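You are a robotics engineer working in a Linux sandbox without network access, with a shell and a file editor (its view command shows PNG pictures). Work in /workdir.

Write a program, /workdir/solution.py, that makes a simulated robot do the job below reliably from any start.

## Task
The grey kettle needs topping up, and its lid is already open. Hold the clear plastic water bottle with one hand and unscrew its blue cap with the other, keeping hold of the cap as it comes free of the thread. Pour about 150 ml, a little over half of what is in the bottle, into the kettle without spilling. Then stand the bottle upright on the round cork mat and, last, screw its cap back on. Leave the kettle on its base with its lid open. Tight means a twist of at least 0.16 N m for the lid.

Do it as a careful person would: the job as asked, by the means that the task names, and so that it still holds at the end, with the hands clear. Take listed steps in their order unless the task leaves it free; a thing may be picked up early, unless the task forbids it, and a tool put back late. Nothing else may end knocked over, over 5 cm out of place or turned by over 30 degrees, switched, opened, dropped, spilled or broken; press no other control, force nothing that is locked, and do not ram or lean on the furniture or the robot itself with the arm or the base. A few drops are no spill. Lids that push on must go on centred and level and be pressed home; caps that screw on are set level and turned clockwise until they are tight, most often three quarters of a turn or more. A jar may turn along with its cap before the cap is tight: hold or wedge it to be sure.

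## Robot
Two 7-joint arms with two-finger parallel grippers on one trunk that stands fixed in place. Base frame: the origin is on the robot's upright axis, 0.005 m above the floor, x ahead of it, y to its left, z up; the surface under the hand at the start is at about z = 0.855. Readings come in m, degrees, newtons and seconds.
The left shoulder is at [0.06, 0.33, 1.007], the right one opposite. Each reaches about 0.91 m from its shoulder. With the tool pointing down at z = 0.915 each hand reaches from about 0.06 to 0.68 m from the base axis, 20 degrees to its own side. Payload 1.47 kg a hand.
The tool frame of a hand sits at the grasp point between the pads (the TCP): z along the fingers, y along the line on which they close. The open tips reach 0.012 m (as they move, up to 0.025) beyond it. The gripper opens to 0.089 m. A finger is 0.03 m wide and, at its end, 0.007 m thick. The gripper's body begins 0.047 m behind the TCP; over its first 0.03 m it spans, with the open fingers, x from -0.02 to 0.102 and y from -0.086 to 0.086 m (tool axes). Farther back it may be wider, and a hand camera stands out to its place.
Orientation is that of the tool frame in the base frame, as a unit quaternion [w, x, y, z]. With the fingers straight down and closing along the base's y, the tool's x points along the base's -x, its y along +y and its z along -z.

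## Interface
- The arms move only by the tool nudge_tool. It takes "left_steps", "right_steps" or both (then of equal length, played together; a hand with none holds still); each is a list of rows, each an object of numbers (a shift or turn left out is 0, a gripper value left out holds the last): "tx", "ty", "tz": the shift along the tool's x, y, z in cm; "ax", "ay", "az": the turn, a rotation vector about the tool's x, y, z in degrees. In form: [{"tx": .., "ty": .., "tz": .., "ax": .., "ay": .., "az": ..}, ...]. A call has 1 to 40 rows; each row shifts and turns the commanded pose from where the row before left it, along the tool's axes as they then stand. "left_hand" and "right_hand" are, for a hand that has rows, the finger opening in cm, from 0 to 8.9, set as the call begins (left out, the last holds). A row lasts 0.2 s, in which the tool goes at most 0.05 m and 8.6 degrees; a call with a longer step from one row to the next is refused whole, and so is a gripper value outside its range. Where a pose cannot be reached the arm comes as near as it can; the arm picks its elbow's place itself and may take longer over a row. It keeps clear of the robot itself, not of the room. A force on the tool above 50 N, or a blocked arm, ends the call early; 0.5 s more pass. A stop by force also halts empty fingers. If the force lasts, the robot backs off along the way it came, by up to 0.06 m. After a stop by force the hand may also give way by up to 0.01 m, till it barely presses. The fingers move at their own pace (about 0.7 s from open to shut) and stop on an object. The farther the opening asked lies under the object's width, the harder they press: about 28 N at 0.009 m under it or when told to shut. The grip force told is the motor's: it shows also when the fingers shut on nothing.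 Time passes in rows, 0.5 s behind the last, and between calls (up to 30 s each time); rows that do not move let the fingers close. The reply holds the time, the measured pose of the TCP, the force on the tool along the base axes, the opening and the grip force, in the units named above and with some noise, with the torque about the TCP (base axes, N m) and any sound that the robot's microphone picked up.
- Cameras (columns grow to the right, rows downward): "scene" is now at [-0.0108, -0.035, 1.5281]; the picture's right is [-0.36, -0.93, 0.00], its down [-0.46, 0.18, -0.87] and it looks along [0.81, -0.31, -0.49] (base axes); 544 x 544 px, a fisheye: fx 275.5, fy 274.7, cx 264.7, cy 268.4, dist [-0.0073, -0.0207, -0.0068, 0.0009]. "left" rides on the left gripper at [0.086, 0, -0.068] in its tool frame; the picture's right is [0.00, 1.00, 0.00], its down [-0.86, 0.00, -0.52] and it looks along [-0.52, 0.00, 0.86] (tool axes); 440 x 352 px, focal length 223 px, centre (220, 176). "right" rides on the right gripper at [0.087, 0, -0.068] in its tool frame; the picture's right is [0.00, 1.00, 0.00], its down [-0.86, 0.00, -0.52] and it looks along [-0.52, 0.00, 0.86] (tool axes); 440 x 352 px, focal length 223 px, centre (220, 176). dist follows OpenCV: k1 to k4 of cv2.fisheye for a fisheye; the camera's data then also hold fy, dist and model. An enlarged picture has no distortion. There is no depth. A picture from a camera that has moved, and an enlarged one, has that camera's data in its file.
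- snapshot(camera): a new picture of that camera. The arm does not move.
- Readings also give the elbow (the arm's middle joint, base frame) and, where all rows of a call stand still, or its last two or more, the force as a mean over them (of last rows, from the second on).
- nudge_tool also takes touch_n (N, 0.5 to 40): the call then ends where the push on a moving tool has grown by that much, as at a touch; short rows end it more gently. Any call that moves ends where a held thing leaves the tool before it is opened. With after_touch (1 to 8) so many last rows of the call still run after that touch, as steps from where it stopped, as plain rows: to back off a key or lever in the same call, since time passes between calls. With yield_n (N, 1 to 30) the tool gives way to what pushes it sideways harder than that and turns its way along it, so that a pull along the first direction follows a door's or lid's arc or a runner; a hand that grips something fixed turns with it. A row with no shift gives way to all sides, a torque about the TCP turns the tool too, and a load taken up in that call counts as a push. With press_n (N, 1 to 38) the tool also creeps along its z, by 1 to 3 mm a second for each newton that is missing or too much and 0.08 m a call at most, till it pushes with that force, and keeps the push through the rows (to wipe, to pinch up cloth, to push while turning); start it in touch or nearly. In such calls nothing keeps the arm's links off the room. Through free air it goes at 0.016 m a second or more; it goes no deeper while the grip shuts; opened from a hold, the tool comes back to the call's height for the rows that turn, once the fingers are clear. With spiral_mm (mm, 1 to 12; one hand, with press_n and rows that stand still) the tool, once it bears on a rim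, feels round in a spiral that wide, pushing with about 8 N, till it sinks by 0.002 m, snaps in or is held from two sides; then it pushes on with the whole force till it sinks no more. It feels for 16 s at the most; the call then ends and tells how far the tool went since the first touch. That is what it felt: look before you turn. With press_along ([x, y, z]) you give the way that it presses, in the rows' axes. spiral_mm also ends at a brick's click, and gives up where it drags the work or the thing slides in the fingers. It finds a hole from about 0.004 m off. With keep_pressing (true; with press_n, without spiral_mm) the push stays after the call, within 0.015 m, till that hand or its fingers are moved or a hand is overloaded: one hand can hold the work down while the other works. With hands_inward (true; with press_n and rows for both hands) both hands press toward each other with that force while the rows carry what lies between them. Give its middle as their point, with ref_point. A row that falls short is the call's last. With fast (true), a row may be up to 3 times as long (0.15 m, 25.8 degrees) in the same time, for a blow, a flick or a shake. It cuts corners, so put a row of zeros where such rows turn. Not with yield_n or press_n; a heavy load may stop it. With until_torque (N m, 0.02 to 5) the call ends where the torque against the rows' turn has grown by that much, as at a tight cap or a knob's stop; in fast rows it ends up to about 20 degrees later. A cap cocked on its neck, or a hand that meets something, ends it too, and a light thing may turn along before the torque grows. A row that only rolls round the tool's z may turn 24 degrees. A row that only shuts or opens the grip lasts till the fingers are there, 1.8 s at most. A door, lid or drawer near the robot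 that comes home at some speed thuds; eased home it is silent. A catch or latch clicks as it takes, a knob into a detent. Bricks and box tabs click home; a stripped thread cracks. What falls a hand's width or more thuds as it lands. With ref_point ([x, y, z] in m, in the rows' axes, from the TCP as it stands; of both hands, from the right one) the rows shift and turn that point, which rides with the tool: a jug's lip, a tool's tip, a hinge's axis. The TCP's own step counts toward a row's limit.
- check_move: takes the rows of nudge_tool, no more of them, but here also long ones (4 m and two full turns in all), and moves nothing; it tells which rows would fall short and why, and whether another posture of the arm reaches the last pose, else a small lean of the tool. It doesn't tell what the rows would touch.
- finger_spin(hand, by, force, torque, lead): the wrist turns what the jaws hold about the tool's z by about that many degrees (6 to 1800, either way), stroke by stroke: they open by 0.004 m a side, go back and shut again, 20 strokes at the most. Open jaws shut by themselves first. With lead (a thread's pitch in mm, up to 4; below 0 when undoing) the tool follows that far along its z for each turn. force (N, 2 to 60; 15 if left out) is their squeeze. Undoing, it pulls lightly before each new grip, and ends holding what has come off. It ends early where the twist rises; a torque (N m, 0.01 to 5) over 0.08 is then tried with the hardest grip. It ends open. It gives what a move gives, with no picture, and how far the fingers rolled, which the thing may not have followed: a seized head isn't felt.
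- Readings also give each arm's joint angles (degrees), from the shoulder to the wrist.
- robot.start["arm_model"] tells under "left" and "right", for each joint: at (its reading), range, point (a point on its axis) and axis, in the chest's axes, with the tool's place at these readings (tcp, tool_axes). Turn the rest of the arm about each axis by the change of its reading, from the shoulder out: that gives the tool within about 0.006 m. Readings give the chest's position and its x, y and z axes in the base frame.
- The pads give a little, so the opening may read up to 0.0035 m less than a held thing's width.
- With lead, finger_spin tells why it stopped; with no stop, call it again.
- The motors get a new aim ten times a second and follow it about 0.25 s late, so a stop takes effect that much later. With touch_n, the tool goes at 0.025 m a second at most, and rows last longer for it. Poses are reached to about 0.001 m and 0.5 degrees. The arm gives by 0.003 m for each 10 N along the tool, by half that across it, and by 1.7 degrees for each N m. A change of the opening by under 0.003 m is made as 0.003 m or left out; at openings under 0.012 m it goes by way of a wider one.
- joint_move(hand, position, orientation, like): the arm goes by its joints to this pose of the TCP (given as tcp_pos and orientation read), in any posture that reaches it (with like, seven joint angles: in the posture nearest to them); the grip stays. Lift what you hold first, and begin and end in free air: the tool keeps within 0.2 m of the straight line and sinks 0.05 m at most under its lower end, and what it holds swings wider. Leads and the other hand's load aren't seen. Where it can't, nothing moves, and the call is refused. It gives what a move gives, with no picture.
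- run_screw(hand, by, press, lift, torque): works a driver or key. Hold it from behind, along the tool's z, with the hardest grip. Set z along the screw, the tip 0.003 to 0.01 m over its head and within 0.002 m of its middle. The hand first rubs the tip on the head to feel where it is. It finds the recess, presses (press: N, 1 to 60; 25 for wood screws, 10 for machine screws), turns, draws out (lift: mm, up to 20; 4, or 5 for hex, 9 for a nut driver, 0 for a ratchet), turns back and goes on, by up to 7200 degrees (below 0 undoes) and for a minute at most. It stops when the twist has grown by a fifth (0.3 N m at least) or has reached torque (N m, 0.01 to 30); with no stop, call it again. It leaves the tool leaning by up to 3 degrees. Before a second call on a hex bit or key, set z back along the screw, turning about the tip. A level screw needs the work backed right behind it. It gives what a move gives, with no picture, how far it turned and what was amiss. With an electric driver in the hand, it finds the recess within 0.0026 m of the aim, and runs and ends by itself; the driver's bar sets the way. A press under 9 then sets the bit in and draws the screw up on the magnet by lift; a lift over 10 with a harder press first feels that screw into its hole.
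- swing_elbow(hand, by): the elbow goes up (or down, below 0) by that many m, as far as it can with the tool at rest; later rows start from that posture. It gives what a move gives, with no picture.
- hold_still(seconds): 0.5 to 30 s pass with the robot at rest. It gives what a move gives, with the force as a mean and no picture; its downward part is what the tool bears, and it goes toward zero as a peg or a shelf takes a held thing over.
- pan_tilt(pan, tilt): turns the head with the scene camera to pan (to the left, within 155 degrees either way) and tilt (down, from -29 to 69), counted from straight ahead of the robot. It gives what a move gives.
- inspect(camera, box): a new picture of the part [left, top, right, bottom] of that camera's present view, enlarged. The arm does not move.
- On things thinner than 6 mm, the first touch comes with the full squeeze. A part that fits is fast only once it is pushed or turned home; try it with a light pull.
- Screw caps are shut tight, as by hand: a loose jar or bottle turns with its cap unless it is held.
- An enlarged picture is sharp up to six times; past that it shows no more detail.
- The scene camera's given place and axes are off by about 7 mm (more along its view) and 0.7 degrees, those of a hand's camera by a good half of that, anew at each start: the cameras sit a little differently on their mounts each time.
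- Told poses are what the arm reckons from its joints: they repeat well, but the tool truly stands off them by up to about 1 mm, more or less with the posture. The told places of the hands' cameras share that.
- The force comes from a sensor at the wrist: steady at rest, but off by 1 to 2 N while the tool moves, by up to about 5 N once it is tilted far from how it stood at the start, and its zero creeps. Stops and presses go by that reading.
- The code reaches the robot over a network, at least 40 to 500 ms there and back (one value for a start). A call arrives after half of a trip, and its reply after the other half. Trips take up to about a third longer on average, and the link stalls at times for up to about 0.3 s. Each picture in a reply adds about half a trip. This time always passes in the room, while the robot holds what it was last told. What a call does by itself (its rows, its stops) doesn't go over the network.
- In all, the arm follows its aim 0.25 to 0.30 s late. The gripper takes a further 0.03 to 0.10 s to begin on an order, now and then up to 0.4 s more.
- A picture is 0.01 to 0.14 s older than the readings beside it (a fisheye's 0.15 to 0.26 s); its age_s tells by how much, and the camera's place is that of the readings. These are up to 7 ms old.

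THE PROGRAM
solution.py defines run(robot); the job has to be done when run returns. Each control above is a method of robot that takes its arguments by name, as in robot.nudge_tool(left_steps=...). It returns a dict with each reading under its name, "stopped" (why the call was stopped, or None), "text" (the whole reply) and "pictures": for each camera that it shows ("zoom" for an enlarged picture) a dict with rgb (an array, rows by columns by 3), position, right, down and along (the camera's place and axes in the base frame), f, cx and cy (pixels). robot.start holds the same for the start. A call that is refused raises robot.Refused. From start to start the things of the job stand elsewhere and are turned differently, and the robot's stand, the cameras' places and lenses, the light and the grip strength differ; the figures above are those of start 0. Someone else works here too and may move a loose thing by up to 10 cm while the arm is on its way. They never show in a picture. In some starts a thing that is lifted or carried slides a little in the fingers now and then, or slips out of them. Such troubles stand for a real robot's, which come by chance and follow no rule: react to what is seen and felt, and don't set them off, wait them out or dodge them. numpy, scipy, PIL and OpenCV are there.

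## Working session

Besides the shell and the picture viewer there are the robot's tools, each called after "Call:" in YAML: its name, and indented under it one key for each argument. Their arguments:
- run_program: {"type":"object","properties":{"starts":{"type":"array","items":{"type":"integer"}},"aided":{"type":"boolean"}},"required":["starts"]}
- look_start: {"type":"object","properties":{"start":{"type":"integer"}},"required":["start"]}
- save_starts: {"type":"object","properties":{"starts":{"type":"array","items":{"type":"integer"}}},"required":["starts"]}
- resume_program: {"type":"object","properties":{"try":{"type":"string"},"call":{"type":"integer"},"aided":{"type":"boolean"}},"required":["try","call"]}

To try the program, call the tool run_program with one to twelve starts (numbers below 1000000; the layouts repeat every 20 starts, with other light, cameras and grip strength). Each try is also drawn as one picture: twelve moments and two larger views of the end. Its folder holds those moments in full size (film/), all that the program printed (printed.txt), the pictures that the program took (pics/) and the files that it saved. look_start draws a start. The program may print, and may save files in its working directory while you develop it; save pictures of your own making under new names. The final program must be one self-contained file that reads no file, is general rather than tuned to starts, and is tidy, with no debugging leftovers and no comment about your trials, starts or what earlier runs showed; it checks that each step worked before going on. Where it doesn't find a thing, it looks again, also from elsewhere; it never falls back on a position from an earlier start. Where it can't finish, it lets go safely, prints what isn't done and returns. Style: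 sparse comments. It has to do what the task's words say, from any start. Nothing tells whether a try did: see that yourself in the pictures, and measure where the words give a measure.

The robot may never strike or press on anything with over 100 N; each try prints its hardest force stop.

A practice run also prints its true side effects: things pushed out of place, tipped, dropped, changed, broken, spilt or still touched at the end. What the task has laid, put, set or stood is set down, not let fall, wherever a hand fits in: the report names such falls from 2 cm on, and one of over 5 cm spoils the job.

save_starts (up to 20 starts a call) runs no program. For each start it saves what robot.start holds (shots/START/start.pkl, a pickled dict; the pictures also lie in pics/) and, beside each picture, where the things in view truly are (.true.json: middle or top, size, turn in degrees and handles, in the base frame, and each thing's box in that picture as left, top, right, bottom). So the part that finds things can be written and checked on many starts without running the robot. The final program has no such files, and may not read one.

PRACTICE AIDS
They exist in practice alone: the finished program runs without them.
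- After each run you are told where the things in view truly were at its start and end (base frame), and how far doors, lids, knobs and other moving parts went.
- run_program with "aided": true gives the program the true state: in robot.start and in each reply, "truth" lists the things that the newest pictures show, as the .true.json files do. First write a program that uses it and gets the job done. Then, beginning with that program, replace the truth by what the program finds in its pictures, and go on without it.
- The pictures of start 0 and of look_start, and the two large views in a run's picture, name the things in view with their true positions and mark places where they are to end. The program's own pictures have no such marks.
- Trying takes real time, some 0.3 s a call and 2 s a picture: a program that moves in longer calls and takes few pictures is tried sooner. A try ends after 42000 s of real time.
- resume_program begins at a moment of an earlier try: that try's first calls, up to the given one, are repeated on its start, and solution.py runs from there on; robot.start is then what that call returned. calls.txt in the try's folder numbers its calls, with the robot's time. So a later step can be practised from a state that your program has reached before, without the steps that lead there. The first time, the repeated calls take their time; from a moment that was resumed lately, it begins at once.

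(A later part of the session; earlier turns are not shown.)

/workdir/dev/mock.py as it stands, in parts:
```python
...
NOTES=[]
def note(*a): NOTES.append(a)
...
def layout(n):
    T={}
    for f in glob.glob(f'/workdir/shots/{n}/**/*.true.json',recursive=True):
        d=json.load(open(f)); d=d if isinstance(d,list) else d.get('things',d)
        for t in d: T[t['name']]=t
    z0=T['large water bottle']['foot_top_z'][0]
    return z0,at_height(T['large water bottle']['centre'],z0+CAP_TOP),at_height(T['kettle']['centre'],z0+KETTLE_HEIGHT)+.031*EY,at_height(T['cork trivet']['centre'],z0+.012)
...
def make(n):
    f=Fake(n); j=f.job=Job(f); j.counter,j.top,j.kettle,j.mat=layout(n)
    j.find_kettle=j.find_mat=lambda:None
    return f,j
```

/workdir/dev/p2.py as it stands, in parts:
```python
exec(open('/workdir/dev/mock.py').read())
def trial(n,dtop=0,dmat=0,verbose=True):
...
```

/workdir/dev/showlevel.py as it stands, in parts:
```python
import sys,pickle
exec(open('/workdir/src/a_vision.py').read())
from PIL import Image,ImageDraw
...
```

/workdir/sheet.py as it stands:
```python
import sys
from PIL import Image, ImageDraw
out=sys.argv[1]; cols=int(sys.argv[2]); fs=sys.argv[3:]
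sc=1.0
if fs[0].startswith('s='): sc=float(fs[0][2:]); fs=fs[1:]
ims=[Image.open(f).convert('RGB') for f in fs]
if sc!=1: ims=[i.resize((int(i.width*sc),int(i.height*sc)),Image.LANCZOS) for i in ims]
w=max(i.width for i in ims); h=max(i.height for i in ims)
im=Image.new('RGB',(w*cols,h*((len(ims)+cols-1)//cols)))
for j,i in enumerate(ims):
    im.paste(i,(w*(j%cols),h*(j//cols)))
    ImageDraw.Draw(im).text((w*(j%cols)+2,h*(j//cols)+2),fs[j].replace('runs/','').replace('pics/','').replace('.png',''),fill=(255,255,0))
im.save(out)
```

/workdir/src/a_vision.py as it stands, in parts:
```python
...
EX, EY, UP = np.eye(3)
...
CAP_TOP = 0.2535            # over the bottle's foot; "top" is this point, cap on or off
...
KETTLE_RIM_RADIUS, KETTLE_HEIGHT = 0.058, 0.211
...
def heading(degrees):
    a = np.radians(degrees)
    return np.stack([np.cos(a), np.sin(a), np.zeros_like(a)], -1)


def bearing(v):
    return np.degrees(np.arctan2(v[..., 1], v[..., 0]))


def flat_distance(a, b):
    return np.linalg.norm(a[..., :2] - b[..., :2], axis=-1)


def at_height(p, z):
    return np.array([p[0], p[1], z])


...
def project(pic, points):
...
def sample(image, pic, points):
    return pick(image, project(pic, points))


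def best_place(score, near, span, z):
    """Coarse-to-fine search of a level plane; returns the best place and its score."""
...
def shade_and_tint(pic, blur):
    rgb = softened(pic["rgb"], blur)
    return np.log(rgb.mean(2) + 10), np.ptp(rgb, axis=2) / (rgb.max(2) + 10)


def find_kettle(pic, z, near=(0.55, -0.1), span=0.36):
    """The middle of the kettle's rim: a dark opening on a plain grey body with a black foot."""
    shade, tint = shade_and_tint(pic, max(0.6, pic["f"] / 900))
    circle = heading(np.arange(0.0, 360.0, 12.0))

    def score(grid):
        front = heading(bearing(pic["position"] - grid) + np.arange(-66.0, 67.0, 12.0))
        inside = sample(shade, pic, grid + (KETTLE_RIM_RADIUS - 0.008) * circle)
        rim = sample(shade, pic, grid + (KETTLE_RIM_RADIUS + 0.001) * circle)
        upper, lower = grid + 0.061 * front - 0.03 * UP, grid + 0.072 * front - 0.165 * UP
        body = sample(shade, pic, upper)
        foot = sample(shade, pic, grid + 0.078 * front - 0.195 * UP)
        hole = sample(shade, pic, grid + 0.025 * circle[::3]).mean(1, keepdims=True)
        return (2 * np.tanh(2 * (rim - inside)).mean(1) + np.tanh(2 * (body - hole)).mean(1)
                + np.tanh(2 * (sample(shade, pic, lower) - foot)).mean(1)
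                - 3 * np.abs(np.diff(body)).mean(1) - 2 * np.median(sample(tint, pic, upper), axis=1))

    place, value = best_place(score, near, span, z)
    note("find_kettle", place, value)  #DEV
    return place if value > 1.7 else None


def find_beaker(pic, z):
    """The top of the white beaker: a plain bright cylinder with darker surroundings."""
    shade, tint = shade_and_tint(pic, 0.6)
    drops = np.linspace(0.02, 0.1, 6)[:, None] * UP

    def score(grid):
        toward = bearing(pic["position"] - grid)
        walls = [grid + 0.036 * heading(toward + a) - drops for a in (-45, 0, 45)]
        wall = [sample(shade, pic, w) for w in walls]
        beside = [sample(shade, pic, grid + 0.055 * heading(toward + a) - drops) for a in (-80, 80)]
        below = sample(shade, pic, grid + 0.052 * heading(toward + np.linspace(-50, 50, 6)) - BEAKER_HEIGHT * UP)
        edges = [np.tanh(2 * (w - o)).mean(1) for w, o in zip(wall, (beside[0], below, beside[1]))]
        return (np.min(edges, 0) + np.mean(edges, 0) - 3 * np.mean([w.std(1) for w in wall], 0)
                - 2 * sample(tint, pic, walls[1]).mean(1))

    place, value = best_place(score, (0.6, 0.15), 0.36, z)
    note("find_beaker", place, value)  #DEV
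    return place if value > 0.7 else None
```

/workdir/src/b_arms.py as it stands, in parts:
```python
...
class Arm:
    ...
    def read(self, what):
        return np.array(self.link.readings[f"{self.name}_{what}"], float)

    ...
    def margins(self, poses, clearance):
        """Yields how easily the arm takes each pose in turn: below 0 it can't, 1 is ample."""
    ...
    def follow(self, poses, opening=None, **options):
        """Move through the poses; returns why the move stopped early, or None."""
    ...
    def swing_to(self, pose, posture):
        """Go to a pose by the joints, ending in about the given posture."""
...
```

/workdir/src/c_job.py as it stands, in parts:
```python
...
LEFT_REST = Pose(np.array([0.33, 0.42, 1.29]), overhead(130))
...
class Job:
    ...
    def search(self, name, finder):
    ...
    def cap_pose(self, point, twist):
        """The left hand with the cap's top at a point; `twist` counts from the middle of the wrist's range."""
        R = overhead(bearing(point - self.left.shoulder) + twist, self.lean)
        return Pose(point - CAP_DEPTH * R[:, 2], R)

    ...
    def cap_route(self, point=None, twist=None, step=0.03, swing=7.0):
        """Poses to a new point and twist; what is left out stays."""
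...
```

```bash
cd /workdir; for s in 7 46 53 58; do echo == $s; tail -n 22 runs/018_start$s/log.txt | cut -c1-260 | grep -v "T large"; done; tail -3 runs/018_start7/printed.txt
```

```text
== 7
24 inspec camera=left t None w2
  * fit_top [0.3412 0.0158 1.1245] [0.81]
  * sight left top [0.3433 0.0154 1.1172] bias [-0.0031 -0.0004 -0.    ] res 0.0
25 nudge_ left=1 t 41.6 w4 [0.3435, 0.0155, 1.1566] F [0.2, 0.2, 0.4] M [-0.05, 0.04, 0.01] o 0.0 q [34, -8, 12, 94, 2, 94, -157]
26 nudge_ touch_n=3.0 left=19 t 44.9 w11 [0.3432, 0.0152, 1.1435] F [0.2, 0.0, 0.4] M [-0.01, 0.02, 0.01] o 0.0 q [35, -9, 12, 98, 2, 91, -157] !! ["stopped in row 12 (left hand): the force on the tool changed by as much as was asked; the commanded pose now li
  * felt [0.3433 0.0154 1.1185]
27 nudge_ left=1 t 46.0 w4 [0.3429, 0.0155, 1.152] F [-0.1, 0.1, -0.2] M [-0.03, -0.01, 0.0] o 0.0 q [34, -9, 12, 96, 2, 93, -157]
28 nudge_ left_hand=5.0 left=1 t 47.5 w5 [0.3429, 0.0154, 1.1521] F [-0.05, 0.1, -0.21] M [0.02, -0.02, 0.0] o 0.0499 q [35, -9, 12, 96, 2, 93, -157]
29 nudge_ left=3 t 49.0 w5 [0.3431, 0.0154, 1.1303] F [0.1, 0.0, -0.4] M [-0.01, 0.02, 0.0] o 0.0499 q [35, -10, 12, 100, 2, 89, -157]
30 nudge_ left_hand=2.0 left=1 t 50.5 w5 [0.3433, 0.0155, 1.1303] F [0.02, 0.35, -0.12] M [-0.05, 0.04, -0.04] o 0.0316 q [35, -10, 12, 100, 2, 89, -157]
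31 nudge_ left=3 t 52.0 w6 [0.3432, 0.0155, 1.1304] F [0.1, 0.5, -0.1] M [0.08, 0.0, -0.25] o 0.0316 q [34, -10, 13, 100, 2, 90, -149]
      T lid [0.343, 0.015, 1.113] 99.0 0
32 nudge_ left=26 t 58.2 w23 [0.343, 0.0157, 1.1334] F [0.0, -0.1, -0.2] M [0.0, 0.0, 0.0] o 0.0316 q [8, -12, 35, 100, 7, 90, 149]
      T lid [0.343, 0.016, 1.116] 41.0 1
33 nudge_ touch_n=5.0 left=7 t 60.5 w9 [0.3438, 0.0151, 1.1446] F [0.5, 0.0, -0.1] M [-0.03, 0.08, 0.01] o 0.0316 q [8, -11, 35, 97, 6, 92, 150]
      T lid [0.344, 0.015, 1.127] 41.0 1
34 nudge_ left=2 t 61.8 w4 [0.3434, 0.0153, 1.17] F [0.2, 0.1, 0.1] M [-0.03, 0.04, 0.0] o 0.0316 q [8, -9, 35, 91, 5, 96, 150]
      T lid [0.343, 0.015, 1.152] 41.0 1
35 inspec camera=left t None w2
36 nudge_ left=23 t 67.2 w17 [0.3303, 0.3808, 1.2885] F [0.1, -0.1, -0.1] M [0.02, 0.02, 0.0] o 0.02 q [12, -23, -13, 82, -6, 120, 23] !! ['heard: thud', 'stopped in row 21 (left hand): the held thing left the tool; the commanded pose is now the measured one']
== 46
      T lid [0.576, 0.298, 1.106] -35.0 0
34 nudge_ touch_n=5.0 left=7 t 58.2 w8 [0.5771, 0.2968, 1.1357] F [-0.1, 0.1, 0.1] M [-0.01, -0.02, 0.0] o 0.0314 q [8, 10, -5, 76, 1, 93, 155]
      T lid [0.577, 0.297, 1.117] -35.0 0
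35 nudge_ left=2 t 59.4 w4 [0.5768, 0.2978, 1.1605] F [0.1, -0.1, 0.1] M [0.02, 0.0, 0.0] o 0.0314 q [8, 12, -5, 69, 1, 98, 155]
      T lid [0.576, 0.298, 1.142] -35.0 0
36 inspec camera=left t None w2
      T lid [0.577, 0.298, 1.142] -35.0 0
37 nudge_ left=23 t 65.1 w19 [0.3301, 0.4195, 1.3007] F [-0.3, 0.3, 0.1] M [-0.03, -0.04, 0.0] o 0.0314 q [8, -19, -16, 76, -6, 122, 8]
      T lid [0.33, 0.42, 1.282] -168.0 0
  * ===== pour the water
38 nudge_ left=10 t 67.9 w11 [0.3685, 0.442, 1.192] F [-0.5, 0.3, 0.6] M [-0.04, -0.08, 0.0] o 0.0314 q [6, -25, -18, 102, -8, 102, 9]
      T lid [0.368, 0.442, 1.173] -166.0 0
39 nudge_ left_hand=5.0 left=3 t 69.3 w4 [0.3802, 0.449, 1.1588] F [-0.3, 0.1, 0.3] M [-0.01, -0.06, 0.0] o 0.0496 q [6, -25, -19, 108, -8, 96, 8] !! ['heard: thud']
      T lid [0.448, 0.392, 0.863] -85.0 179
40 nudge_ left=6 t 71.4 w6 [0.3308, 0.4186, 1.3004] F [-0.2, 0.3, 0.5] M [-0.05, -0.05, 0.0] o 0.0496 q [7, -20, -15, 77, -6, 122, 8]
41 snapsh camera=scene t None w3 !! ['taken']
42 snapsh camera=left t None w2 !! ['taken']
  * cap truth ([0.448, 0.392, 0.863], -85.0, 179)
43 nudge_ left_hand=8.9 left=7 t 74.3 w7 [0.4487, 0.3915, 1.1596] F [-0.2, 0.2, 0.8] M [-0.01, -0.03, 0.0] o 0.0883 q [9, -14, -15, 100, -4, 94, 4]
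44 inspec camera=left t None w1
45 inspec camera=scene t None w2
== 53
      T lid [0.33, 0.421, 1.283] 79.0 1
  * ===== pour the water
37 nudge_ left=16 t 64.8 w14 [0.4724, 0.4463, 1.1909] F [0.2, 0.0, -0.2] M [0.02, 0.03, 0.0] o 0.0316 q [6, -5, -20, 85, -2, 100, 2]
      T lid [0.472, 0.447, 1.172] 76.0 1
38 nudge_ left_hand=5.0 left=3 t 66.1 w5 [0.4991, 0.4507, 1.1703] F [0.1, 0.1, -0.3] M [-0.01, 0.03, 0.02] o 0.0496 q [6, -1, -21, 84, 0, 97, 0] !! ['heard: thud']
      T lid [0.483, 0.394, 0.872] -53.0 180
39 nudge_ left=8 t 68.5 w8 [0.3283, 0.4198, 1.3012] F [0.6, -0.2, 0.0] M [0.03, 0.09, 0.0] o 0.0496 q [9, -20, -16, 77, -7, 122, 8]
40 snapsh camera=scene t None w2 !! ['taken']
41 snapsh camera=left t None w2 !! ['taken']
  * cap truth ([0.483, 0.394, 0.872], -53.0, 180)
42 nudge_ left_hand=8.9 left=7 t 71.3 w7 [0.4814, 0.3941, 1.1713] F [0.4, 0.2, 0.2] M [-0.02, 0.06, 0.0] o 0.0888 q [11, -7, -18, 90, -2, 96, 2]
43 inspec camera=left t None w1
44 inspec camera=scene t None w2
45 nudge_ left=8 t 74.2 w7 [0.4815, 0.3948, 0.9434] F [0.3, -0.4, 0.4] M [0.07, 0.04, 0.01] o 0.0885 q [9, -7, -17, 128, -3, 58, 2]
46 inspec camera=left t None w2
47 nudge_ left=5 t 76.5 w6 [0.4816, 0.3947, 0.9438] F [0.3, 0.4, -0.1] M [-0.06, 0.05, 0.0] o 0.0885 q [3, -7, -12, 128, -2, 58, 91]
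48 inspec camera=left t None w1
== 58
      T lid [0.34, -0.112, 1.13] 165.0 0
34 nudge_ left=2 t 55.6 w4 [0.3409, -0.1109, 1.1723] F [-0.2, 0.0, -0.6] M [-0.01, -0.04, 0.0] o 0.0315 q [43, 16, 20, 64, -5, 101, 158]
      T lid [0.341, -0.111, 1.155] 165.0 0
35 inspec camera=left t None w2
      T lid [0.34, -0.112, 1.155] 165.0 0
36 nudge_ left=23 t 61.2 w19 [0.3284, 0.42, 1.3011] F [0.2, 0.1, -0.1] M [-0.03, 0.01, 0.0] o 0.0315 q [29, -23, -27, 76, -12, 123, 16]
      T lid [0.328, 0.42, 1.283] 87.0 0
  * ===== pour the water
37 nudge_ left=9 t 63.7 w10 [0.3664, 0.4433, 1.2046] F [-0.3, 0.3, 0.1] M [-0.04, -0.05, 0.0] o 0.0315 q [26, -28, -29, 99, -14, 106, 16]
      T lid [0.366, 0.443, 1.187] 88.0 0
38 nudge_ left_hand=5.0 left=3 t 65.0 w4 [0.3784, 0.45, 1.173] F [-0.5, -0.3, 0.2] M [0.04, -0.08, 0.0] o 0.0496 q [27, -29, -32, 104, -15, 100, 16] !! ['heard: thud']
39 nudge_ left=5 t 66.7 w5 [0.3289, 0.4195, 1.302] F [-0.1, -0.2, 0.0] M [0.02, -0.01, 0.0] o 0.0496 q [27, -22, -26, 76, -12, 123, 15] !! ['heard: thud']
40 snapsh camera=scene t None w3 !! ['taken']
41 snapsh camera=left t None w2 !! ['taken']
  * cap truth ([0.366, 0.443, 1.187], 88.0, 0)
42 nudge_ left_hand=8.9 left=5 t 69.0 w5 [0.3648, 0.4431, 1.1727] F [0.0, -0.2, -0.4] M [-0.01, 0.0, 0.02] o 0.0884 q [26, -31, -29, 107, -15, 101, 17]
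43 inspec camera=left t None w2
44 inspec camera=scene t None w2
45 nudge_ left=3 t 70.9 w4 [0.3654, 0.4435, 1.2588] F [-0.3, 0.4, -0.3] M [-0.07, -0.04, 0.0] o 0.0884 q [28, -22, -31, 84, -12, 114, 14]
46 inspec camera=left t None w1
47 nudge_ left=5 t 72.8 w5 [0.3651, 0.4438, 1.2585] F [-0.4, 0.1, 0.0] M [-0.02, -0.07, 0.0] o 0.0884 q [10, -19, -20, 84, -7, 113, 98]
48 inspec camera=left t None w2
Stopped: the left hand did not arrive: stopped in row 21 (left hand): the held thing left the tool; the commanded pose is now the measured one. Not done: unscrew the cap, pour the water, stand the bottle on the mat, screw the cap back on.
```

View /workdir/runs/018_start7/film.png

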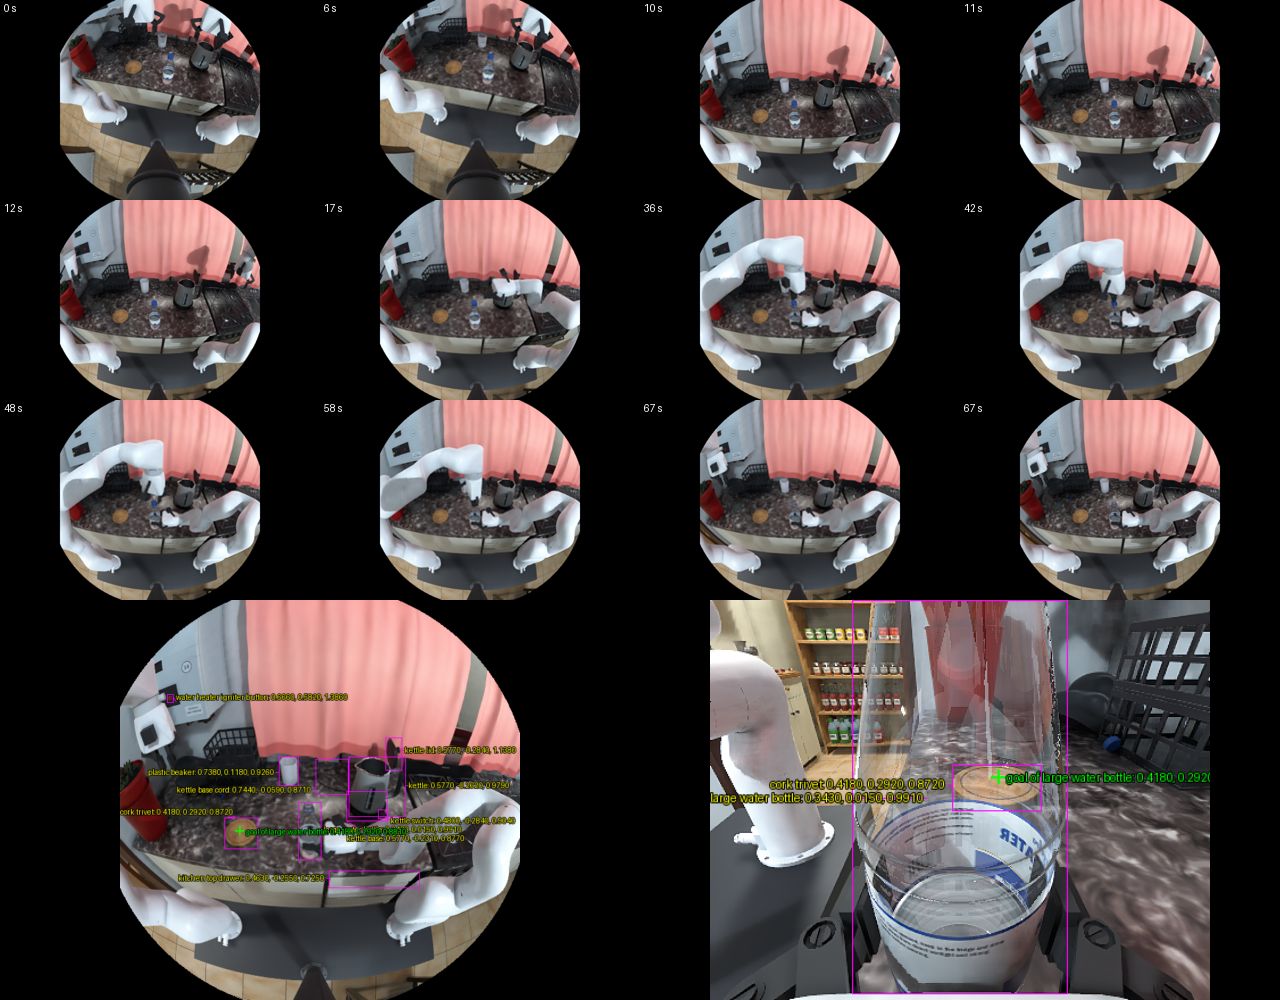

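```bash
cd /workdir && ls runs/018_start53/pics/*.png | tail -6; ls runs/018_start46/pics/*.png | tail -4; python3 sheet.py pics/a.png 4 s=0.62 $(ls runs/018_start53/pics/*.png | tail -6) $(ls runs/018_start46/pics/*.png | tail -2)
```

```text
runs/018_start53/pics/049_scene.png
runs/018_start53/pics/050_left.png
runs/018_start53/pics/052_zoom.png
runs/018_start53/pics/053_zoom.png
runs/018_start53/pics/056_zoom.png
runs/018_start53/pics/058_zoom.png
runs/018_start46/pics/051_scene.png
runs/018_start46/pics/052_left.png
runs/018_start46/pics/054_zoom.png
runs/018_start46/pics/055_zoom.png
```

View /workdir/pics/a.png

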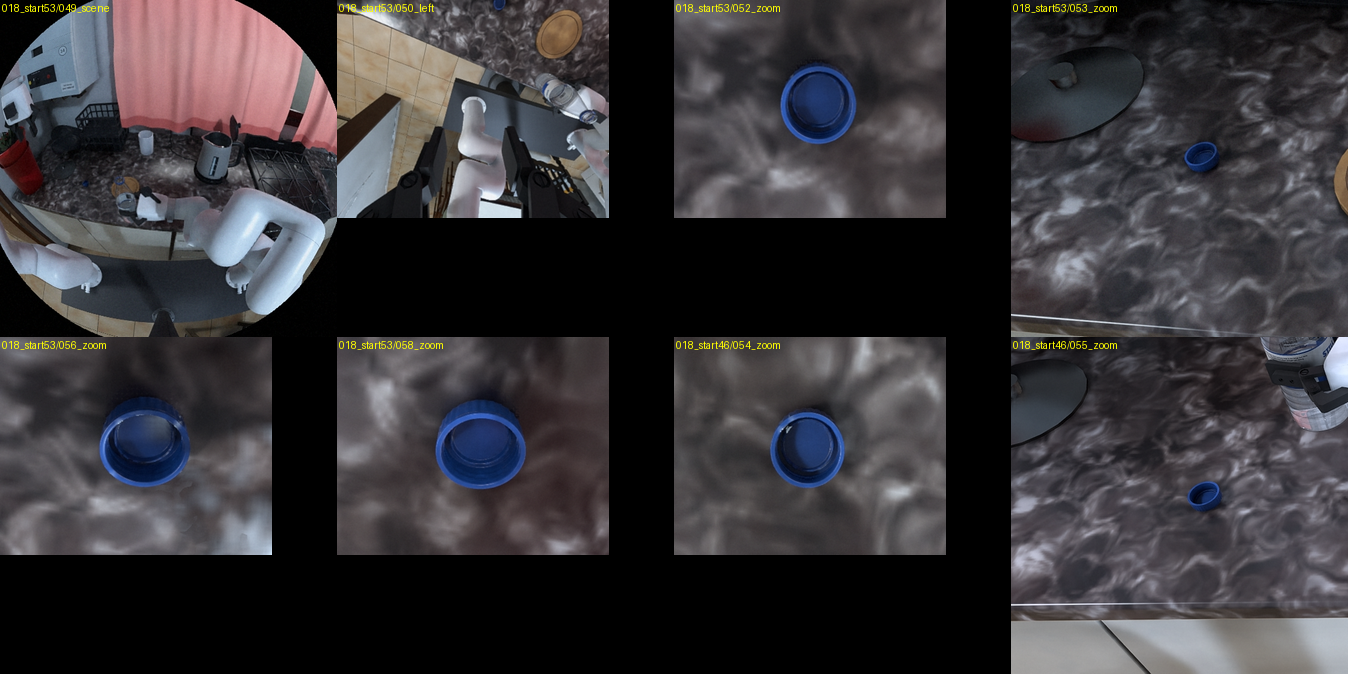

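```bash
cd /workdir && ls runs | head -20
cut -c1-150 runs/008*/printed.txt | head -70
```

```text
002_start0
003_start0
004_start0
005_start0
005_start4
005_start7
006_start4
007_start4
008_start4
009_start4
010_start20
010_start21
010_start23
010_start25
010_start26
010_start28
010_start32
010_start33
010_start34
010_start36
```

```bash
cd /workdir && ls runs/008_start4; cut -c1-130 runs/008_start4/log.txt | grep -v '  T ' | sed -n 1,75p
```

```text
calls.txt
film
film.png
log.txt
pics
printed.txt
solution.py
start left t 41.6 [0.4222, -0.0328, 1.1566] F [0.1, -0.1, -0.2] None M [0.02, 0.01, 0.01] o 0.0311 27.6 q [66, 12, -25, 72, 5, 97,
start right t 41.6 [0.4219, -0.0324, 0.9691] F [0.0, -0.1, 0.5] None M [0.01, 0.04, 0.0] o 0.0672 27.6 q [22, -5, -5, 156, 124, 73
     ['6.61 times; it has an f, cx and cy of its own']
-- left t 43.1 [0.4221, -0.0325, 1.217] F [0.3, 0.1, 0.0] None M [-0.03, 0.04, 0.01] o 0.0311 28.0 q [63, 21, -30, 49, 12, 112, 15
-- left t 45.8 [0.4204, 0.2502, 1.2504] F [0.1, -0.4, -0.1] None M [0.05, 0.01, 0.0] o 0.0311 28.1 q [61, -14, -38, 79, -9, 112, 1
move right t 47.0 [0.4219, -0.0318, 0.9894] F [-0.1, 0.1, -3.9] None M [0.0, -0.01, -0.03] o 0.0672 28.1 q [22, -9, -4, 156, 124, 
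move right t 48.9 [0.5363, -0.0508, 0.9911] F [0.1, -0.1, -3.7] None M [-0.01, 0.0, 0.0] o 0.0672 27.8 q [22, 2, -4, 143, 138, 62,
move right t 52.6 [0.5406, -0.0537, 1.081] F [0.3, 0.2, -3.2] None M [-0.15, -0.02, 0.0] o 0.0672 28.2 q [23, -9, -4, 139, 132, 50
-- right t 54.2 [0.5405, -0.0537, 1.081] F [0.1, 0.1, -3.7] [0.21, 0.14, -3.59] M [-0.1, -0.06, 0.0] o 0.0672 28.1 q [23, -9, -4, 
-- right t 55.1 [0.5379, -0.0514, 1.0837] F [-0.2, -0.1, -3.6] None M [-0.09, -0.07, -0.02] o 0.0672 28.3 q [23, -10, -4, 139, 132
-- right t 56.7 [0.5381, -0.0517, 1.0834] F [-0.3, 0.0, -3.8] [-0.18, 0.02, -3.76] M [-0.07, -0.08, -0.04] o 0.0672 27.9 q [23, -1
-- right t 58.3 [0.5381, -0.0517, 1.0834] F [-0.2, 0.1, -3.8] [-0.17, 0.04, -3.76] M [-0.08, -0.07, -0.05] o 0.0672 27.7 q [23, -1
-- right t 59.9 [0.5381, -0.0517, 1.0834] F [-0.1, 0.1, -3.7] [-0.17, 0.01, -3.72] M [-0.08, -0.08, -0.03] o 0.0672 27.4 q [23, -1
-- right t 61.5 [0.5381, -0.0517, 1.0834] F [-0.2, 0.1, -3.7] [-0.18, 0.03, -3.7] M [-0.08, -0.07, -0.04] o 0.0672 28.1 q [23, -10
62 61.5 -3.6 [-3.76, -3.76, -3.72, -3.7] [-0.08, -0.07, -0.04] 62
-- right t 62.4 [0.5349, -0.0495, 1.0866] F [0.1, 0.2, -3.8] None M [-0.06, -0.09, -0.01] o 0.0672 27.5 q [24, -10, -4, 139, 133, 
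-- right t 64.0 [0.5351, -0.0498, 1.0866] F [0.2, 0.1, -3.7] [0.14, 0.04, -3.77] M [-0.08, -0.07, 0.0] o 0.0672 28.1 q [24, -10, -
-- right t 65.6 [0.5351, -0.0497, 1.0866] F [0.3, 0.1, -3.8] [0.12, 0.07, -3.76] M [-0.07, -0.08, 0.02] o 0.0672 27.7 q [24, -10, 
-- right t 67.2 [0.5351, -0.0498, 1.0866] F [0.1, 0.1, -3.8] [0.13, 0.07, -3.77] M [-0.07, -0.08, 0.0] o 0.0672 27.4 q [24, -10, -
-- right t 68.8 [0.5351, -0.0497, 1.0866] F [0.1, 0.1, -3.8] [0.11, 0.08, -3.77] M [-0.07, -0.08, 0.0] o 0.0672 28.1 q [24, -10, -
65 68.8 -3.8 [-3.77, -3.76, -3.77, -3.77] [-0.07, -0.08, 0.0] 65
-- right t 69.7 [0.5331, -0.048, 1.0899] F [0.2, 0.1, -3.5] None M [-0.1, -0.04, 0.01] o 0.0672 27.9 q [24, -11, -3, 139, 133, 48,
-- right t 71.3 [0.5331, -0.048, 1.09] F [0.3, 0.2, -3.6] [0.28, 0.21, -3.58] M [-0.1, -0.06, 0.01] o 0.0672 27.6 q [24, -11, -3, 
-- right t 72.9 [0.5331, -0.048, 1.0901] F [0.2, 0.1, -3.4] [0.28, 0.2, -3.55] M [-0.12, -0.04, 0.01] o 0.0672 28.0 q [24, -11, -3
-- right t 74.5 [0.5331, -0.048, 1.0901] F [0.3, 0.2, -3.5] [0.27, 0.21, -3.54] M [-0.11, -0.05, 0.01] o 0.0672 27.8 q [24, -11, -
-- right t 76.1 [0.5331, -0.048, 1.0901] F [0.2, 0.2, -3.4] [0.27, 0.21, -3.54] M [-0.11, -0.04, 0.0] o 0.0672 28.0 q [24, -11, -3
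68 76.1 -3.5 [-3.58, -3.55, -3.54, -3.54] [-0.11, -0.04, 0.0] 68
-- right t 76.9 [0.5307, -0.046, 1.0941] F [0.1, -0.3, -3.7] None M [-0.07, -0.06, 0.03] o 0.0672 27.9 q [24, -12, -3, 139, 133, 4
-- right t 78.5 [0.5308, -0.046, 1.0939] F [0.0, -0.3, -3.6] [0.08, -0.33, -3.74] M [-0.09, -0.05, 0.02] o 0.0672 28.4 q [24, -12,
-- right t 80.2 [0.5308, -0.046, 1.0939] F [0.0, -0.2, -3.8] [0.08, -0.32, -3.75] M [-0.07, -0.06, 0.01] o 0.0672 27.6 q [24, -12,
-- right t 81.8 [0.5308, -0.046, 1.094] F [0.0, -0.3, -3.7] [0.05, -0.34, -3.76] M [-0.07, -0.06, 0.01] o 0.0672 28.0 q [24, -12, 
-- right t 83.3 [0.5308, -0.046, 1.0939] F [0.0, -0.5, -3.7] [0.06, -0.33, -3.75] M [-0.07, -0.05, 0.03] o 0.0672 27.9 q [24, -12,
71 83.3 -3.7 [-3.74, -3.75, -3.76, -3.75] [-0.07, -0.05, 0.03] 71
-- right t 84.2 [0.5286, -0.0448, 1.0976] F [0.3, 0.1, -3.8] None M [-0.05, -0.06, 0.02] o 0.0672 27.9 q [25, -12, -3, 139, 133, 4
-- right t 86.0 [0.5287, -0.0449, 1.0979] F [0.3, 0.0, -3.9] [0.33, 0.06, -3.84] M [-0.05, -0.07, 0.02] o 0.0672 27.7 q [25, -12, 
-- right t 87.6 [0.5286, -0.0449, 1.0979] F [0.1, 0.1, -3.8] [0.33, 0.06, -3.86] M [-0.05, -0.07, -0.01] o 0.0672 27.5 q [25, -12,
-- right t 89.2 [0.5286, -0.0449, 1.0979] F [0.3, 0.1, -3.9] [0.31, 0.05, -3.86] M [-0.05, -0.07, 0.02] o 0.0672 27.6 q [25, -12, 
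-- right t 90.8 [0.5287, -0.0449, 1.0979] F [0.2, 0.0, -4.0] [0.26, 0.05, -3.86] M [-0.04, -0.08, 0.01] o 0.0672 28.0 q [25, -12, 
74 90.8 -3.8 [-3.84, -3.86, -3.86, -3.86] [-0.04, -0.08, 0.01] 74
-- right t 91.7 [0.5265, -0.0439, 1.1024] F [0.0, 0.2, -4.2] None M [-0.01, -0.09, -0.03] o 0.0672 27.8 q [25, -13, -3, 139, 133, 
-- right t 93.3 [0.5267, -0.0441, 1.1021] F [-0.1, 0.2, -4.1] [-0.04, 0.06, -4.06] M [-0.02, -0.08, -0.05] o 0.0672 27.9 q [25, -1
-- right t 94.9 [0.5267, -0.0441, 1.1021] F [-0.1, 0.1, -4.0] [-0.06, 0.09, -4.06] M [-0.03, -0.07, -0.04] o 0.0672 27.7 q [25, -1
-- right t 96.5 [0.5267, -0.0441, 1.1021] F [0.0, 0.1, -3.9] [-0.04, 0.1, -4.08] M [-0.04, -0.06, -0.02] o 0.0672 28.8 q [25, -13,
-- right t 98.1 [0.5267, -0.0441, 1.1021] F [0.0, 0.1, -4.1] [-0.05, 0.1, -4.09] M [-0.02, -0.08, -0.03] o 0.0672 28.6 q [25, -13,
77 98.1 -4.2 [-4.06, -4.06, -4.08, -4.09] [-0.02, -0.08, -0.03] 77
-- right t 99.2 [0.5256, -0.0424, 1.1065] F [0.6, 0.4, -3.9] None M [-0.02, -0.07, 0.03] o 0.0672 28.0 q [25, -14, -3, 139, 133, 4
-- right t 101.0 [0.5258, -0.0428, 1.1062] F [0.5, 0.3, -3.8] [0.49, 0.3, -3.88] M [-0.05, -0.05, 0.02] o 0.0672 28.5 q [25, -14, 
-- right t 102.6 [0.5258, -0.0428, 1.1062] F [0.5, 0.4, -4.0] [0.48, 0.32, -3.89] M [-0.02, -0.07, 0.01] o 0.0672 27.9 q [25, -14,
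-- right t 104.2 [0.5258, -0.0428, 1.1062] F [0.5, 0.3, -3.8] [0.49, 0.31, -3.9] M [-0.04, -0.05, 0.02] o 0.0672 28.1 q [25, -14, 
-- right t 105.8 [0.5258, -0.0428, 1.1062] F [0.4, 0.3, -3.9] [0.49, 0.33, -3.89] M [-0.03, -0.06, 0.02] o 0.0672 28.0 q [25, -14,
80 105.8 -3.9 [-3.88, -3.89, -3.9, -3.89] [-0.03, -0.06, 0.02] 80
-- right t 106.7 [0.5255, -0.0417, 1.1088] F [0.3, 0.1, -3.9] None M [-0.02, -0.04, 0.0] o 0.0672 27.9 q [26, -14, -3, 139, 133, 4
-- right t 108.3 [0.525, -0.0421, 1.1086] F [0.1, 0.1, -3.9] [0.12, 0.06, -3.91] M [-0.03, -0.04, -0.01] o 0.0672 28.0 q [26, -14,
-- right t 109.9 [0.525, -0.0421, 1.1086] F [0.1, 0.0, -4.0] [0.12, 0.07, -3.93] M [-0.03, -0.05, 0.0] o 0.0672 28.0 q [26, -14, -
-- right t 111.5 [0.525, -0.0421, 1.1086] F [0.1, 0.1, -4.0] [0.12, 0.07, -3.94] M [-0.02, -0.05, -0.01] o 0.0672 27.8 q [26, -14,
-- right t 113.2 [0.525, -0.0421, 1.1086] F [0.2, 0.1, -3.9] [0.12, 0.08, -3.96] M [-0.03, -0.05, 0.0] o 0.0672 28.0 q [26, -14, -
82 113.2 -3.9 [-3.91, -3.93, -3.94, -3.96] [-0.03, -0.05, 0.0] 82
-- right t 114.1 [0.5249, -0.0423, 1.1111] F [0.0, 0.2, -4.0] None M [-0.01, -0.06, -0.03] o 0.0672 28.0 q [26, -14, -3, 139, 133,
-- right t 115.8 [0.5249, -0.0423, 1.1113] F [0.2, 0.3, -4.2] [0.07, 0.29, -4.08] M [0.01, -0.08, -0.01] o 0.0672 27.9 q [26, -14,
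-- right t 117.4 [0.5249, -0.0423, 1.1113] F [0.1, 0.3, -4.0] [0.08, 0.28, -4.09] M [-0.01, -0.06, -0.02] o 0.0672 28.0 q [26, -14
-- right t 119.0 [0.5249, -0.0423, 1.1113] F [0.1, 0.3, -4.1] [0.09, 0.27, -4.12] M [0.0, -0.07, -0.03] o 0.0672 28.0 q [26, -14, 
-- right t 120.6 [0.5249, -0.0422, 1.1113] F [0.1, 0.2, -4.1] [0.13, 0.23, -4.13] M [-0.01, -0.06, -0.01] o 0.0672 28.3 q [26, -14
84 120.6 -4.0 [-4.08, -4.09, -4.12, -4.13] [-0.01, -0.06, -0.01] 84
-- right t 121.5 [0.5242, -0.0413, 1.1157] F [0.0, 0.1, -3.9] None M [-0.02, -0.03, -0.02] o 0.0672 27.4 q [26, -15, -3, 138, 132,
-- right t 123.1 [0.5243, -0.0413, 1.1155] F [0.1, 0.0, -3.8] [0.07, 0.06, -3.9] M [-0.03, -0.03, 0.0] o 0.0672 27.4 q [26, -15, -
-- right t 124.7 [0.5243, -0.0413, 1.1155] F [0.2, 0.1, -4.0] [0.07, 0.07, -3.93] M [0.0, -0.04, 0.0] o 0.0672 28.2 q [26, -15, -3
-- right t 126.3 [0.5243, -0.0413, 1.1155] F [0.1, 0.0, -3.9] [0.05, 0.06, -3.91] M [-0.01, -0.04, 0.0] o 0.0672 27.8 q [26, -15, 
-- right t 128.0 [0.5243, -0.0413, 1.1155] F [0.0, 0.0, -4.0] [0.04, 0.05, -3.91] M [-0.01, -0.04, -0.01] o 0.0672 28.2 q [26, -14
86 128.0 -3.9 [-3.9, -3.93, -3.91, -3.91] [-0.01, -0.04, -0.01] 86
-- right t 128.8 [0.5245, -0.0416, 1.1206] F [0.1, 0.0, -3.9] None M [-0.01, -0.02, 0.0] o 0.0672 28.1 q [26, -15, -3, 138, 132, 4
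-- right t 130.6 [0.5246, -0.0418, 1.1209] F [0.1, -0.1, -3.9] [0.19, -0.06, -3.95] M [0.0, -0.03, 0.0] o 0.0672 28.1 q [26, -15, 
-- right t 132.2 [0.5246, -0.0418, 1.121] F [0.2, 0.1, -3.9] [0.19, -0.06, -3.92] M [-0.02, -0.03, 0.0] o 0.0672 27.6 q [26, -15, 
-- right t 133.8 [0.5246, -0.0418, 1.121] F [0.1, -0.1, -3.9] [0.2, -0.08, -3.91] M [-0.01, -0.03, 0.0] o 0.0672 27.8 q [26, -15, 
-- right t 135.4 [0.5246, -0.0418, 1.121] F [0.2, -0.2, -4.0] [0.19, -0.1, -3.92] M [-0.01, -0.03, 0.02] o 0.0672 27.8 q [26, -15,
88 135.4 -3.9 [-3.95, -3.92, -3.91, -3.92] [-0.01, -0.03, 0.02] 88
```

```bash
cd /workdir && grep -E '^(8[68]|9[0-9]|10[0-9]) ' runs/008_start4/log.txt; grep -n "mean" runs/016_start4/printed.txt | head -3; cat > dev/flow.py <<'E'
import numpy as np
from scipy.optimize import least_squares
from scipy.interpolate import RegularGridInterpolator as RGI
S=np.linspace(0.003,0.25,125); RAD=np.interp(S,[0,0.16,0.232,0.25],[0.034,0.034,0.0125,0.0125]); ds=S[1]-S[0]
def vol(tilt,h):
    a=np.radians(tilt-90); d=np.clip(RAD-0.0125+h/np.cos(a)-(0.25-S)*np.tan(a),0,2*RAD); c=(RAD-d)/RAD
    return 1e6*ds*np.sum(RAD**2*(np.arccos(c)-c*np.sqrt(1-c*c)))
TS=np.arange(78,106.1,0.5); HS=np.linspace(-0.06,0.04,201); VS=np.arange(0,401,2.0)
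HT=np.array([np.interp(VS,np.array([vol(t,h) for h in HS])+1e-6*np.arange(201),HS) for t in TS])
def head(t,V):
    i=min(max((t-78)/.5,0),len(TS)-1.001); k=int(i); f=i-k
    return (1-f)*np.interp(V,VS,HT[k])+f*np.interp(V,VS,HT[k+1])
def Q(t,V,c,h0,p): return c*(max(head(t,V)-h0,0)/0.01)**p
def simulate(knots,V0,c,h0,p,T,dt=0.05):
    ts=np.arange(knots[0][0],T,dt); tl=np.interp(ts-0.28,*zip(*knots)); V=[V0]
    for t in tl[:-1]: V.append(V[-1]-dt*Q(t,V[-1],c,h0,p))
    return ts,np.array(V)
A=dict(knots=[(138,86),(139.3,86),(139.9,95)],segs=[([141.5,142.6,143.7,144.8,145.9,147.0,148.15,149.25,150.3,151.4],[348.6,315,290.5,275.2,265,257.9,248.7,245.7,242.6,238.5])])
B=dict(knots=[(164,86),(165.7,86),(166.3,95)],segs=[([168.1,169.5,170.8,172.2,173.5,174.9,176.2,177.5,178.9,180.2],[391.4,353.7,332.3,322.1,314,305.8,300.7,298.7,298.7,293.6])])
import re
C=dict(knots=[(127,86)],segs=[]); last=86
for l in open('/workdir/runs/008_start4/log.txt'):
    m=re.match(r'(88|9\d|10\d) ([\d.]+) \S+ (\[.*?\])',l)
    if m:
        tl,t,F=int(m[1]),float(m[2]),eval(m[3]); n=len(F); t0=t-1.6*n-0.7
        C['knots']+=[(t0,last),(t0+.2,tl)]; last=tl; C['segs'].append((t-0.25-1.6*np.arange(n)[::-1],-np.array(F)/.00981))
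if __name__=='__main__':
  for lag in (0.25,0.5,0.75):
    def res(x):
        out=[]
        for D,V0 in((A,x[0]),(B,x[1]),(C,x[0])):
            ts,V=simulate(D['knots'],V0,x[2],x[3]/1000,x[4],D['segs'][-1][0][-1]+1)
            for t,w in D['segs']:
                t=np.array(t); out+=list((np.diff(np.interp(t-lag,ts,V))-np.diff(w))/np.sqrt(np.diff(t)))
        return out+[(x[0]-270)/8]
    r=least_squares(res,[270,270,40,3,2],diff_step=1e-3); x=r.x
    print(lag,x.round(2),np.std(r.fun).round(2),end=' ')
    for D,V0 in((A,x[0]),(B,x[1]),(C,x[0])):
        ts,V=simulate(D['knots'],V0,x[2],x[3]/1000,x[4],D['segs'][-1][0][-1]+1); print('first',round(V0-np.interp(D['segs'][0][0][0]-lag,ts,V)),'total',round(V0-V[-1]),end='; ')
    print()
E
python3 dev/flow.py
```

```text
86 128.0 -3.9 [-3.9, -3.93, -3.91, -3.91] [-0.01, -0.04, -0.01] 86
88 135.4 -3.9 [-3.95, -3.92, -3.91, -3.92] [-0.01, -0.03, 0.02] 88
90 142.7 -4.1 [-3.98, -3.9, -3.85, -3.83] [0.02, -0.03, -0.01] 90
92 150.1 -3.6 [-3.49, -3.33, -3.19, -3.12] [-0.01, 0.01, 0.02] 92
94 157.4 -2.8 [-2.82, -2.66, -2.57, -2.52] [0.01, 0.01, -0.02] 94
96 164.7 -2.8 [-2.52, -2.4, -2.32, -2.24] [0.03, 0.0, 0.03] 96
98 172.0 -2.2 [-2.02, -1.94, -1.9, -1.85] [0.0, 0.02, -0.02] 98
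0.25 [263.85 252.75  37.2    2.48   1.64] 1.51 first 69 total 180; first 71 total 172; first 0 total 234; 
0.5 [250.67 236.29  30.2    0.96   2.02] 1.68 first 57 total 172; first 57 total 162; first 0 total 224; 
0.75 [234.39 216.98  22.55  -0.48   2.27] 1.94 first 39 total 160; first 40 total 148; first 0 total 211; 
```

```bash
cd /workdir && cat > /tmp/reach.py <<'E'
exec(open('/workdir/dev/mock.py').read())
L=[layout(n) for n in range(20) if n!=9]
f,j=make(0)
for name,k in(('top',1),('kettle',2),('mat',3)):
    P=np.array([l[k] for l in L]); print(name,P.min(0)[:2],P.max(0)[:2],'L',np.sort(flat_distance(P,j.left.shoulder))[-4:],'R',np.sort(flat_distance(P,j.right.shoulder))[[0,1,-2,-1]])
print('top-mat',np.sort([flat_distance(l[1],l[3]) for l in L])[[0,1,-1]],'top-kettle',np.sort([flat_distance(l[1],l[2]) for l in L])[:3],'mat-kettle',np.sort([flat_distance(l[3],l[2]) for l in L])[:3])
for lean in (0,14,20,25):
  out=[]
  for d in (0.3,.54,0.58,0.6,0.62,0.64,0.66,0.68,0.7,.72):
    f,j=make(0); j.lean=lean; j.left.swing_to(LEFT_REST, [-20, -20, 0, 85, 0, 115, 110])
    hover=at_height(j.left.shoulder+d*heading(-15),0.87+CAP_TOP+.04)
    j.left.follow(j.cap_route(hover,0.0,swing=5.))
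    tw=np.arange(5,160,5)
    out.append((d,*[5*len(list(takewhile(lambda m:m>.25,j.left.margins([j.cap_pose(hover,w*t) for t in tw],j.clearance)))) for w in(-1,1)]))
  print(lean,out)
E
python3 /tmp/reach.py
cat > /tmp/rim.py <<'E'
exec(open('/workdir/dev/mock.py').read())
from PIL import Image
def load(p):
    d=json.load(open(p.replace('.png','.json'))); d={k:(np.array(v) if isinstance(v,list) and k!='dist' else v) for k,v in d.items()}; d['rgb']=np.array(Image.open(p).convert('RGB')); return d
print({k:v for k,v in load('/workdir/runs/017_start0/pics/061_zoom.png').items() if k!='rgb'})
E
python3 /tmp/rim.py
```

```text
top [ 0.29 -0.11] [0.6 0.3] L [0.58 0.58 0.59 0.6 ] R [0.35 0.36 0.71 0.81]
kettle [ 0.54 -0.28] [ 0.68 -0.13] L [0.78 0.79 0.8  0.81] R [0.49 0.51 0.63 0.64]
mat [0.33 0.09] [0.67 0.44] L [0.52 0.52 0.56 0.61] R [0.52 0.54 0.85 0.9 ]
top-mat [0.15 0.2  0.48] top-kettle [0.19 0.21 0.23] mat-kettle [0.36 0.37 0.38]
0 [(0.3, 155, 155), (0.54, 155, 155), (0.58, 0, 0), (0.6, 0, 0), (0.62, 0, 0), (0.64, 0, 0), (0.66, 0, 0), (0.68, 0, 0), (0.7, 0, 0), (0.72, 0, 0)]
14 [(0.3, 155, 155), (0.54, 115, 115), (0.58, 85, 85), (0.6, 70, 70), (0.62, 55, 55), (0.64, 35, 35), (0.66, 0, 0), (0.68, 0, 0), (0.7, 0, 0), (0.72, 0, 0)]
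20 [(0.3, 155, 155), (0.54, 110, 110), (0.58, 90, 90), (0.6, 80, 75), (0.62, 65, 65), (0.64, 55, 55), (0.66, 40, 40), (0.68, 25, 25), (0.7, 0, 0), (0.72, 0, 0)]
25 [(0.3, 155, 155), (0.54, 105, 105), (0.58, 90, 90), (0.6, 80, 80), (0.62, 70, 70), (0.64, 65, 65), (0.66, 55, 55), (0.68, 45, 40), (0.7, 30, 30), (0.72, 0, 0)]
{'position': array([-0.01, -0.  ,  1.5 ]), 'right': array([-0., -1.,  0.]), 'down': array([-0.71,  0.  , -0.71]), 'along': array([ 0.71, -0.  , -0.71]), 'f': 1078.0, 'cx': -143.4, 'cy': 369.1, 'age_s': 0.205}
```

```bash
cd /workdir && python3 - <<'E'
s=open('src/a_vision.py').read()
old=s[s.index('def find_kettle('):s.index('def find_beaker(')]
new='''def find_kettle(pic, z, near=None):
    """The middle of the kettle's rim: a dark opening on a plain grey body with a black foot.

    Near a known place the opening is enough, as the arm may hide the rest.
    """
    shade, tint = shade_and_tint(pic, max(0.6, pic["f"] / 900))
    circle = heading(np.arange(0.0, 360.0, 12.0))

    def wall(image, grid, radius, drop):
        front = heading(bearing(pic["position"] - grid) + np.arange(-66.0, 67.0, 12.0))
        return sample(image, pic, grid + radius * front - drop * UP)

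    def opening(grid):
        inside = sample(shade, pic, grid + (KETTLE_RIM_RADIUS - 0.008) * circle)
        rim = sample(shade, pic, grid + (KETTLE_RIM_RADIUS + 0.001) * circle)
        hole = sample(shade, pic, grid + 0.025 * circle[::3]).mean(1, keepdims=True)
        return 2 * np.tanh(2 * (rim - inside)).mean(1) + np.tanh(2 * (wall(shade, grid, 0.061, 0.03) - hole)).mean(1)

    def whole(grid):
        foot = np.tanh(2 * (wall(shade, grid, 0.072, 0.165) - wall(shade, grid, 0.078, 0.195))).mean(1)
        mottle = np.abs(np.diff(wall(shade, grid, 0.061, 0.03))).mean(1)
        return opening(grid) + foot - 3 * mottle - 2 * np.median(wall(tint, grid, 0.061, 0.03), axis=1)

    score, middle, span, least = (whole, (0.55, -0.1), 0.36, 2.1) if near is None else (opening, near, 0.14, 1.4)
    place, value = best_place(score, middle, span, z)
    note("find_kettle", place, value)  #DEV
    return place if value > least else None


'''
open('src/a_vision.py','w').write(s.replace(old,new))
open('dev/mock.py','a').write('''
from PIL import Image
def load(p):
    d=json.load(open(p.replace('.png','.json'))); d={k:(np.array(v) if isinstance(v,list) and k!='dist' else v) for k,v in d.items()}; d['rgb']=np.array(Image.open(p).convert('RGB')); return d
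''')
E
cat > /tmp/rim.py <<'E'
exec(open('/workdir/dev/mock.py').read())
import re
for d in sorted(glob.glob('/workdir/runs/017_*')):
    k=np.array(eval(re.search(r'T kettle base (\[.*?\])',open(d+'/log.txt').read())[1]))+.2*UP
    out=[]
    for p in sorted(glob.glob(d+'/pics/*.png'))[3:]:
        pic=load(p)
        if pic['position'][2]<1.45: continue
        uv=project(pic,k); m=0.08*pic['f']/.75
        if not(m<uv[0]<544-m and m<uv[1]<544-m): continue
        NOTES.clear(); find_kettle(pic,k[2],k+[.01,.01,0]); _,pl,v=NOTES[-1]
        out.append('%s%.1f/%.0f'%('z' if 'zoom' in p else '',v,1000*flat_distance(pl,k)))
    print(d[-7:],*out)
E
python3 /tmp/rim.py
```

```text
_start0 2.4/12 z2.5/7 2.5/9 2.5/9 2.5/7 z2.5/7 z2.5/7 z1.9/7 2.6/8 2.5/8 1.6/9 1.6/12 1.5/14
start42 2.6/3 z2.5/1 2.6/3 2.6/3 2.5/2 z2.4/1 z2.5/0 z1.8/4 2.5/2 2.5/2 2.5/2
start43 2.7/18 z2.7/18 2.7/18 2.7/18 1.9/127 1.8/134
start45 2.7/7 z2.6/9 2.7/7 2.7/7 2.7/8 z2.6/9 z2.6/9 z1.9/3 2.7/8 2.7/9 2.7/9
start46 2.5/23 z2.4/23 2.4/24 2.4/23 2.6/23 z2.3/23 z2.3/23 z1.9/153 2.6/23 2.6/23 2.6/24
start48 2.3/35 z2.3/34 2.3/35 2.3/35 2.5/36 z2.4/35 z2.4/35 z2.3/37 z2.3/37 z1.7/125 z2.4/35 2.5/35 2.5/35 2.5/36 2.4/36
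start52 2.7/10 z2.5/12 2.6/10 2.6/10 2.6/11 z2.5/12 z2.5/14 z1.8/9 2.7/10 2.7/10 2.4/9
start53 2.5/7 z2.4/7 2.5/5 2.6/5 2.7/6 z2.5/7 z2.4/7 z2.5/7 z1.8/136 z2.5/7 2.7/6 2.6/5 1.8/130
start54 2.4/7 z2.5/6 2.4/7 2.4/7 2.5/7 z2.5/5 z2.5/5 z2.5/4 z1.6/4 z2.5/4 2.5/6 2.3/7 1.6/138
start56 2.7/13 z2.5/14 2.6/13 2.6/13 2.6/14 z2.5/15 z2.5/15 z1.8/121 2.6/14 2.5/13 2.1/18
start58 2.8/5 z2.5/4 2.8/5 2.8/5 2.7/5 z2.5/4 z2.5/4 z2.6/4 z1.8/4 z2.5/4 2.8/5 2.7/5 1.6/149
_start7 2.6/11 z2.7/11 2.6/11 2.6/11 2.4/13 z2.5/11 z2.5/10 z2.1/7 2.4/11 2.3/10 1.6/143
```

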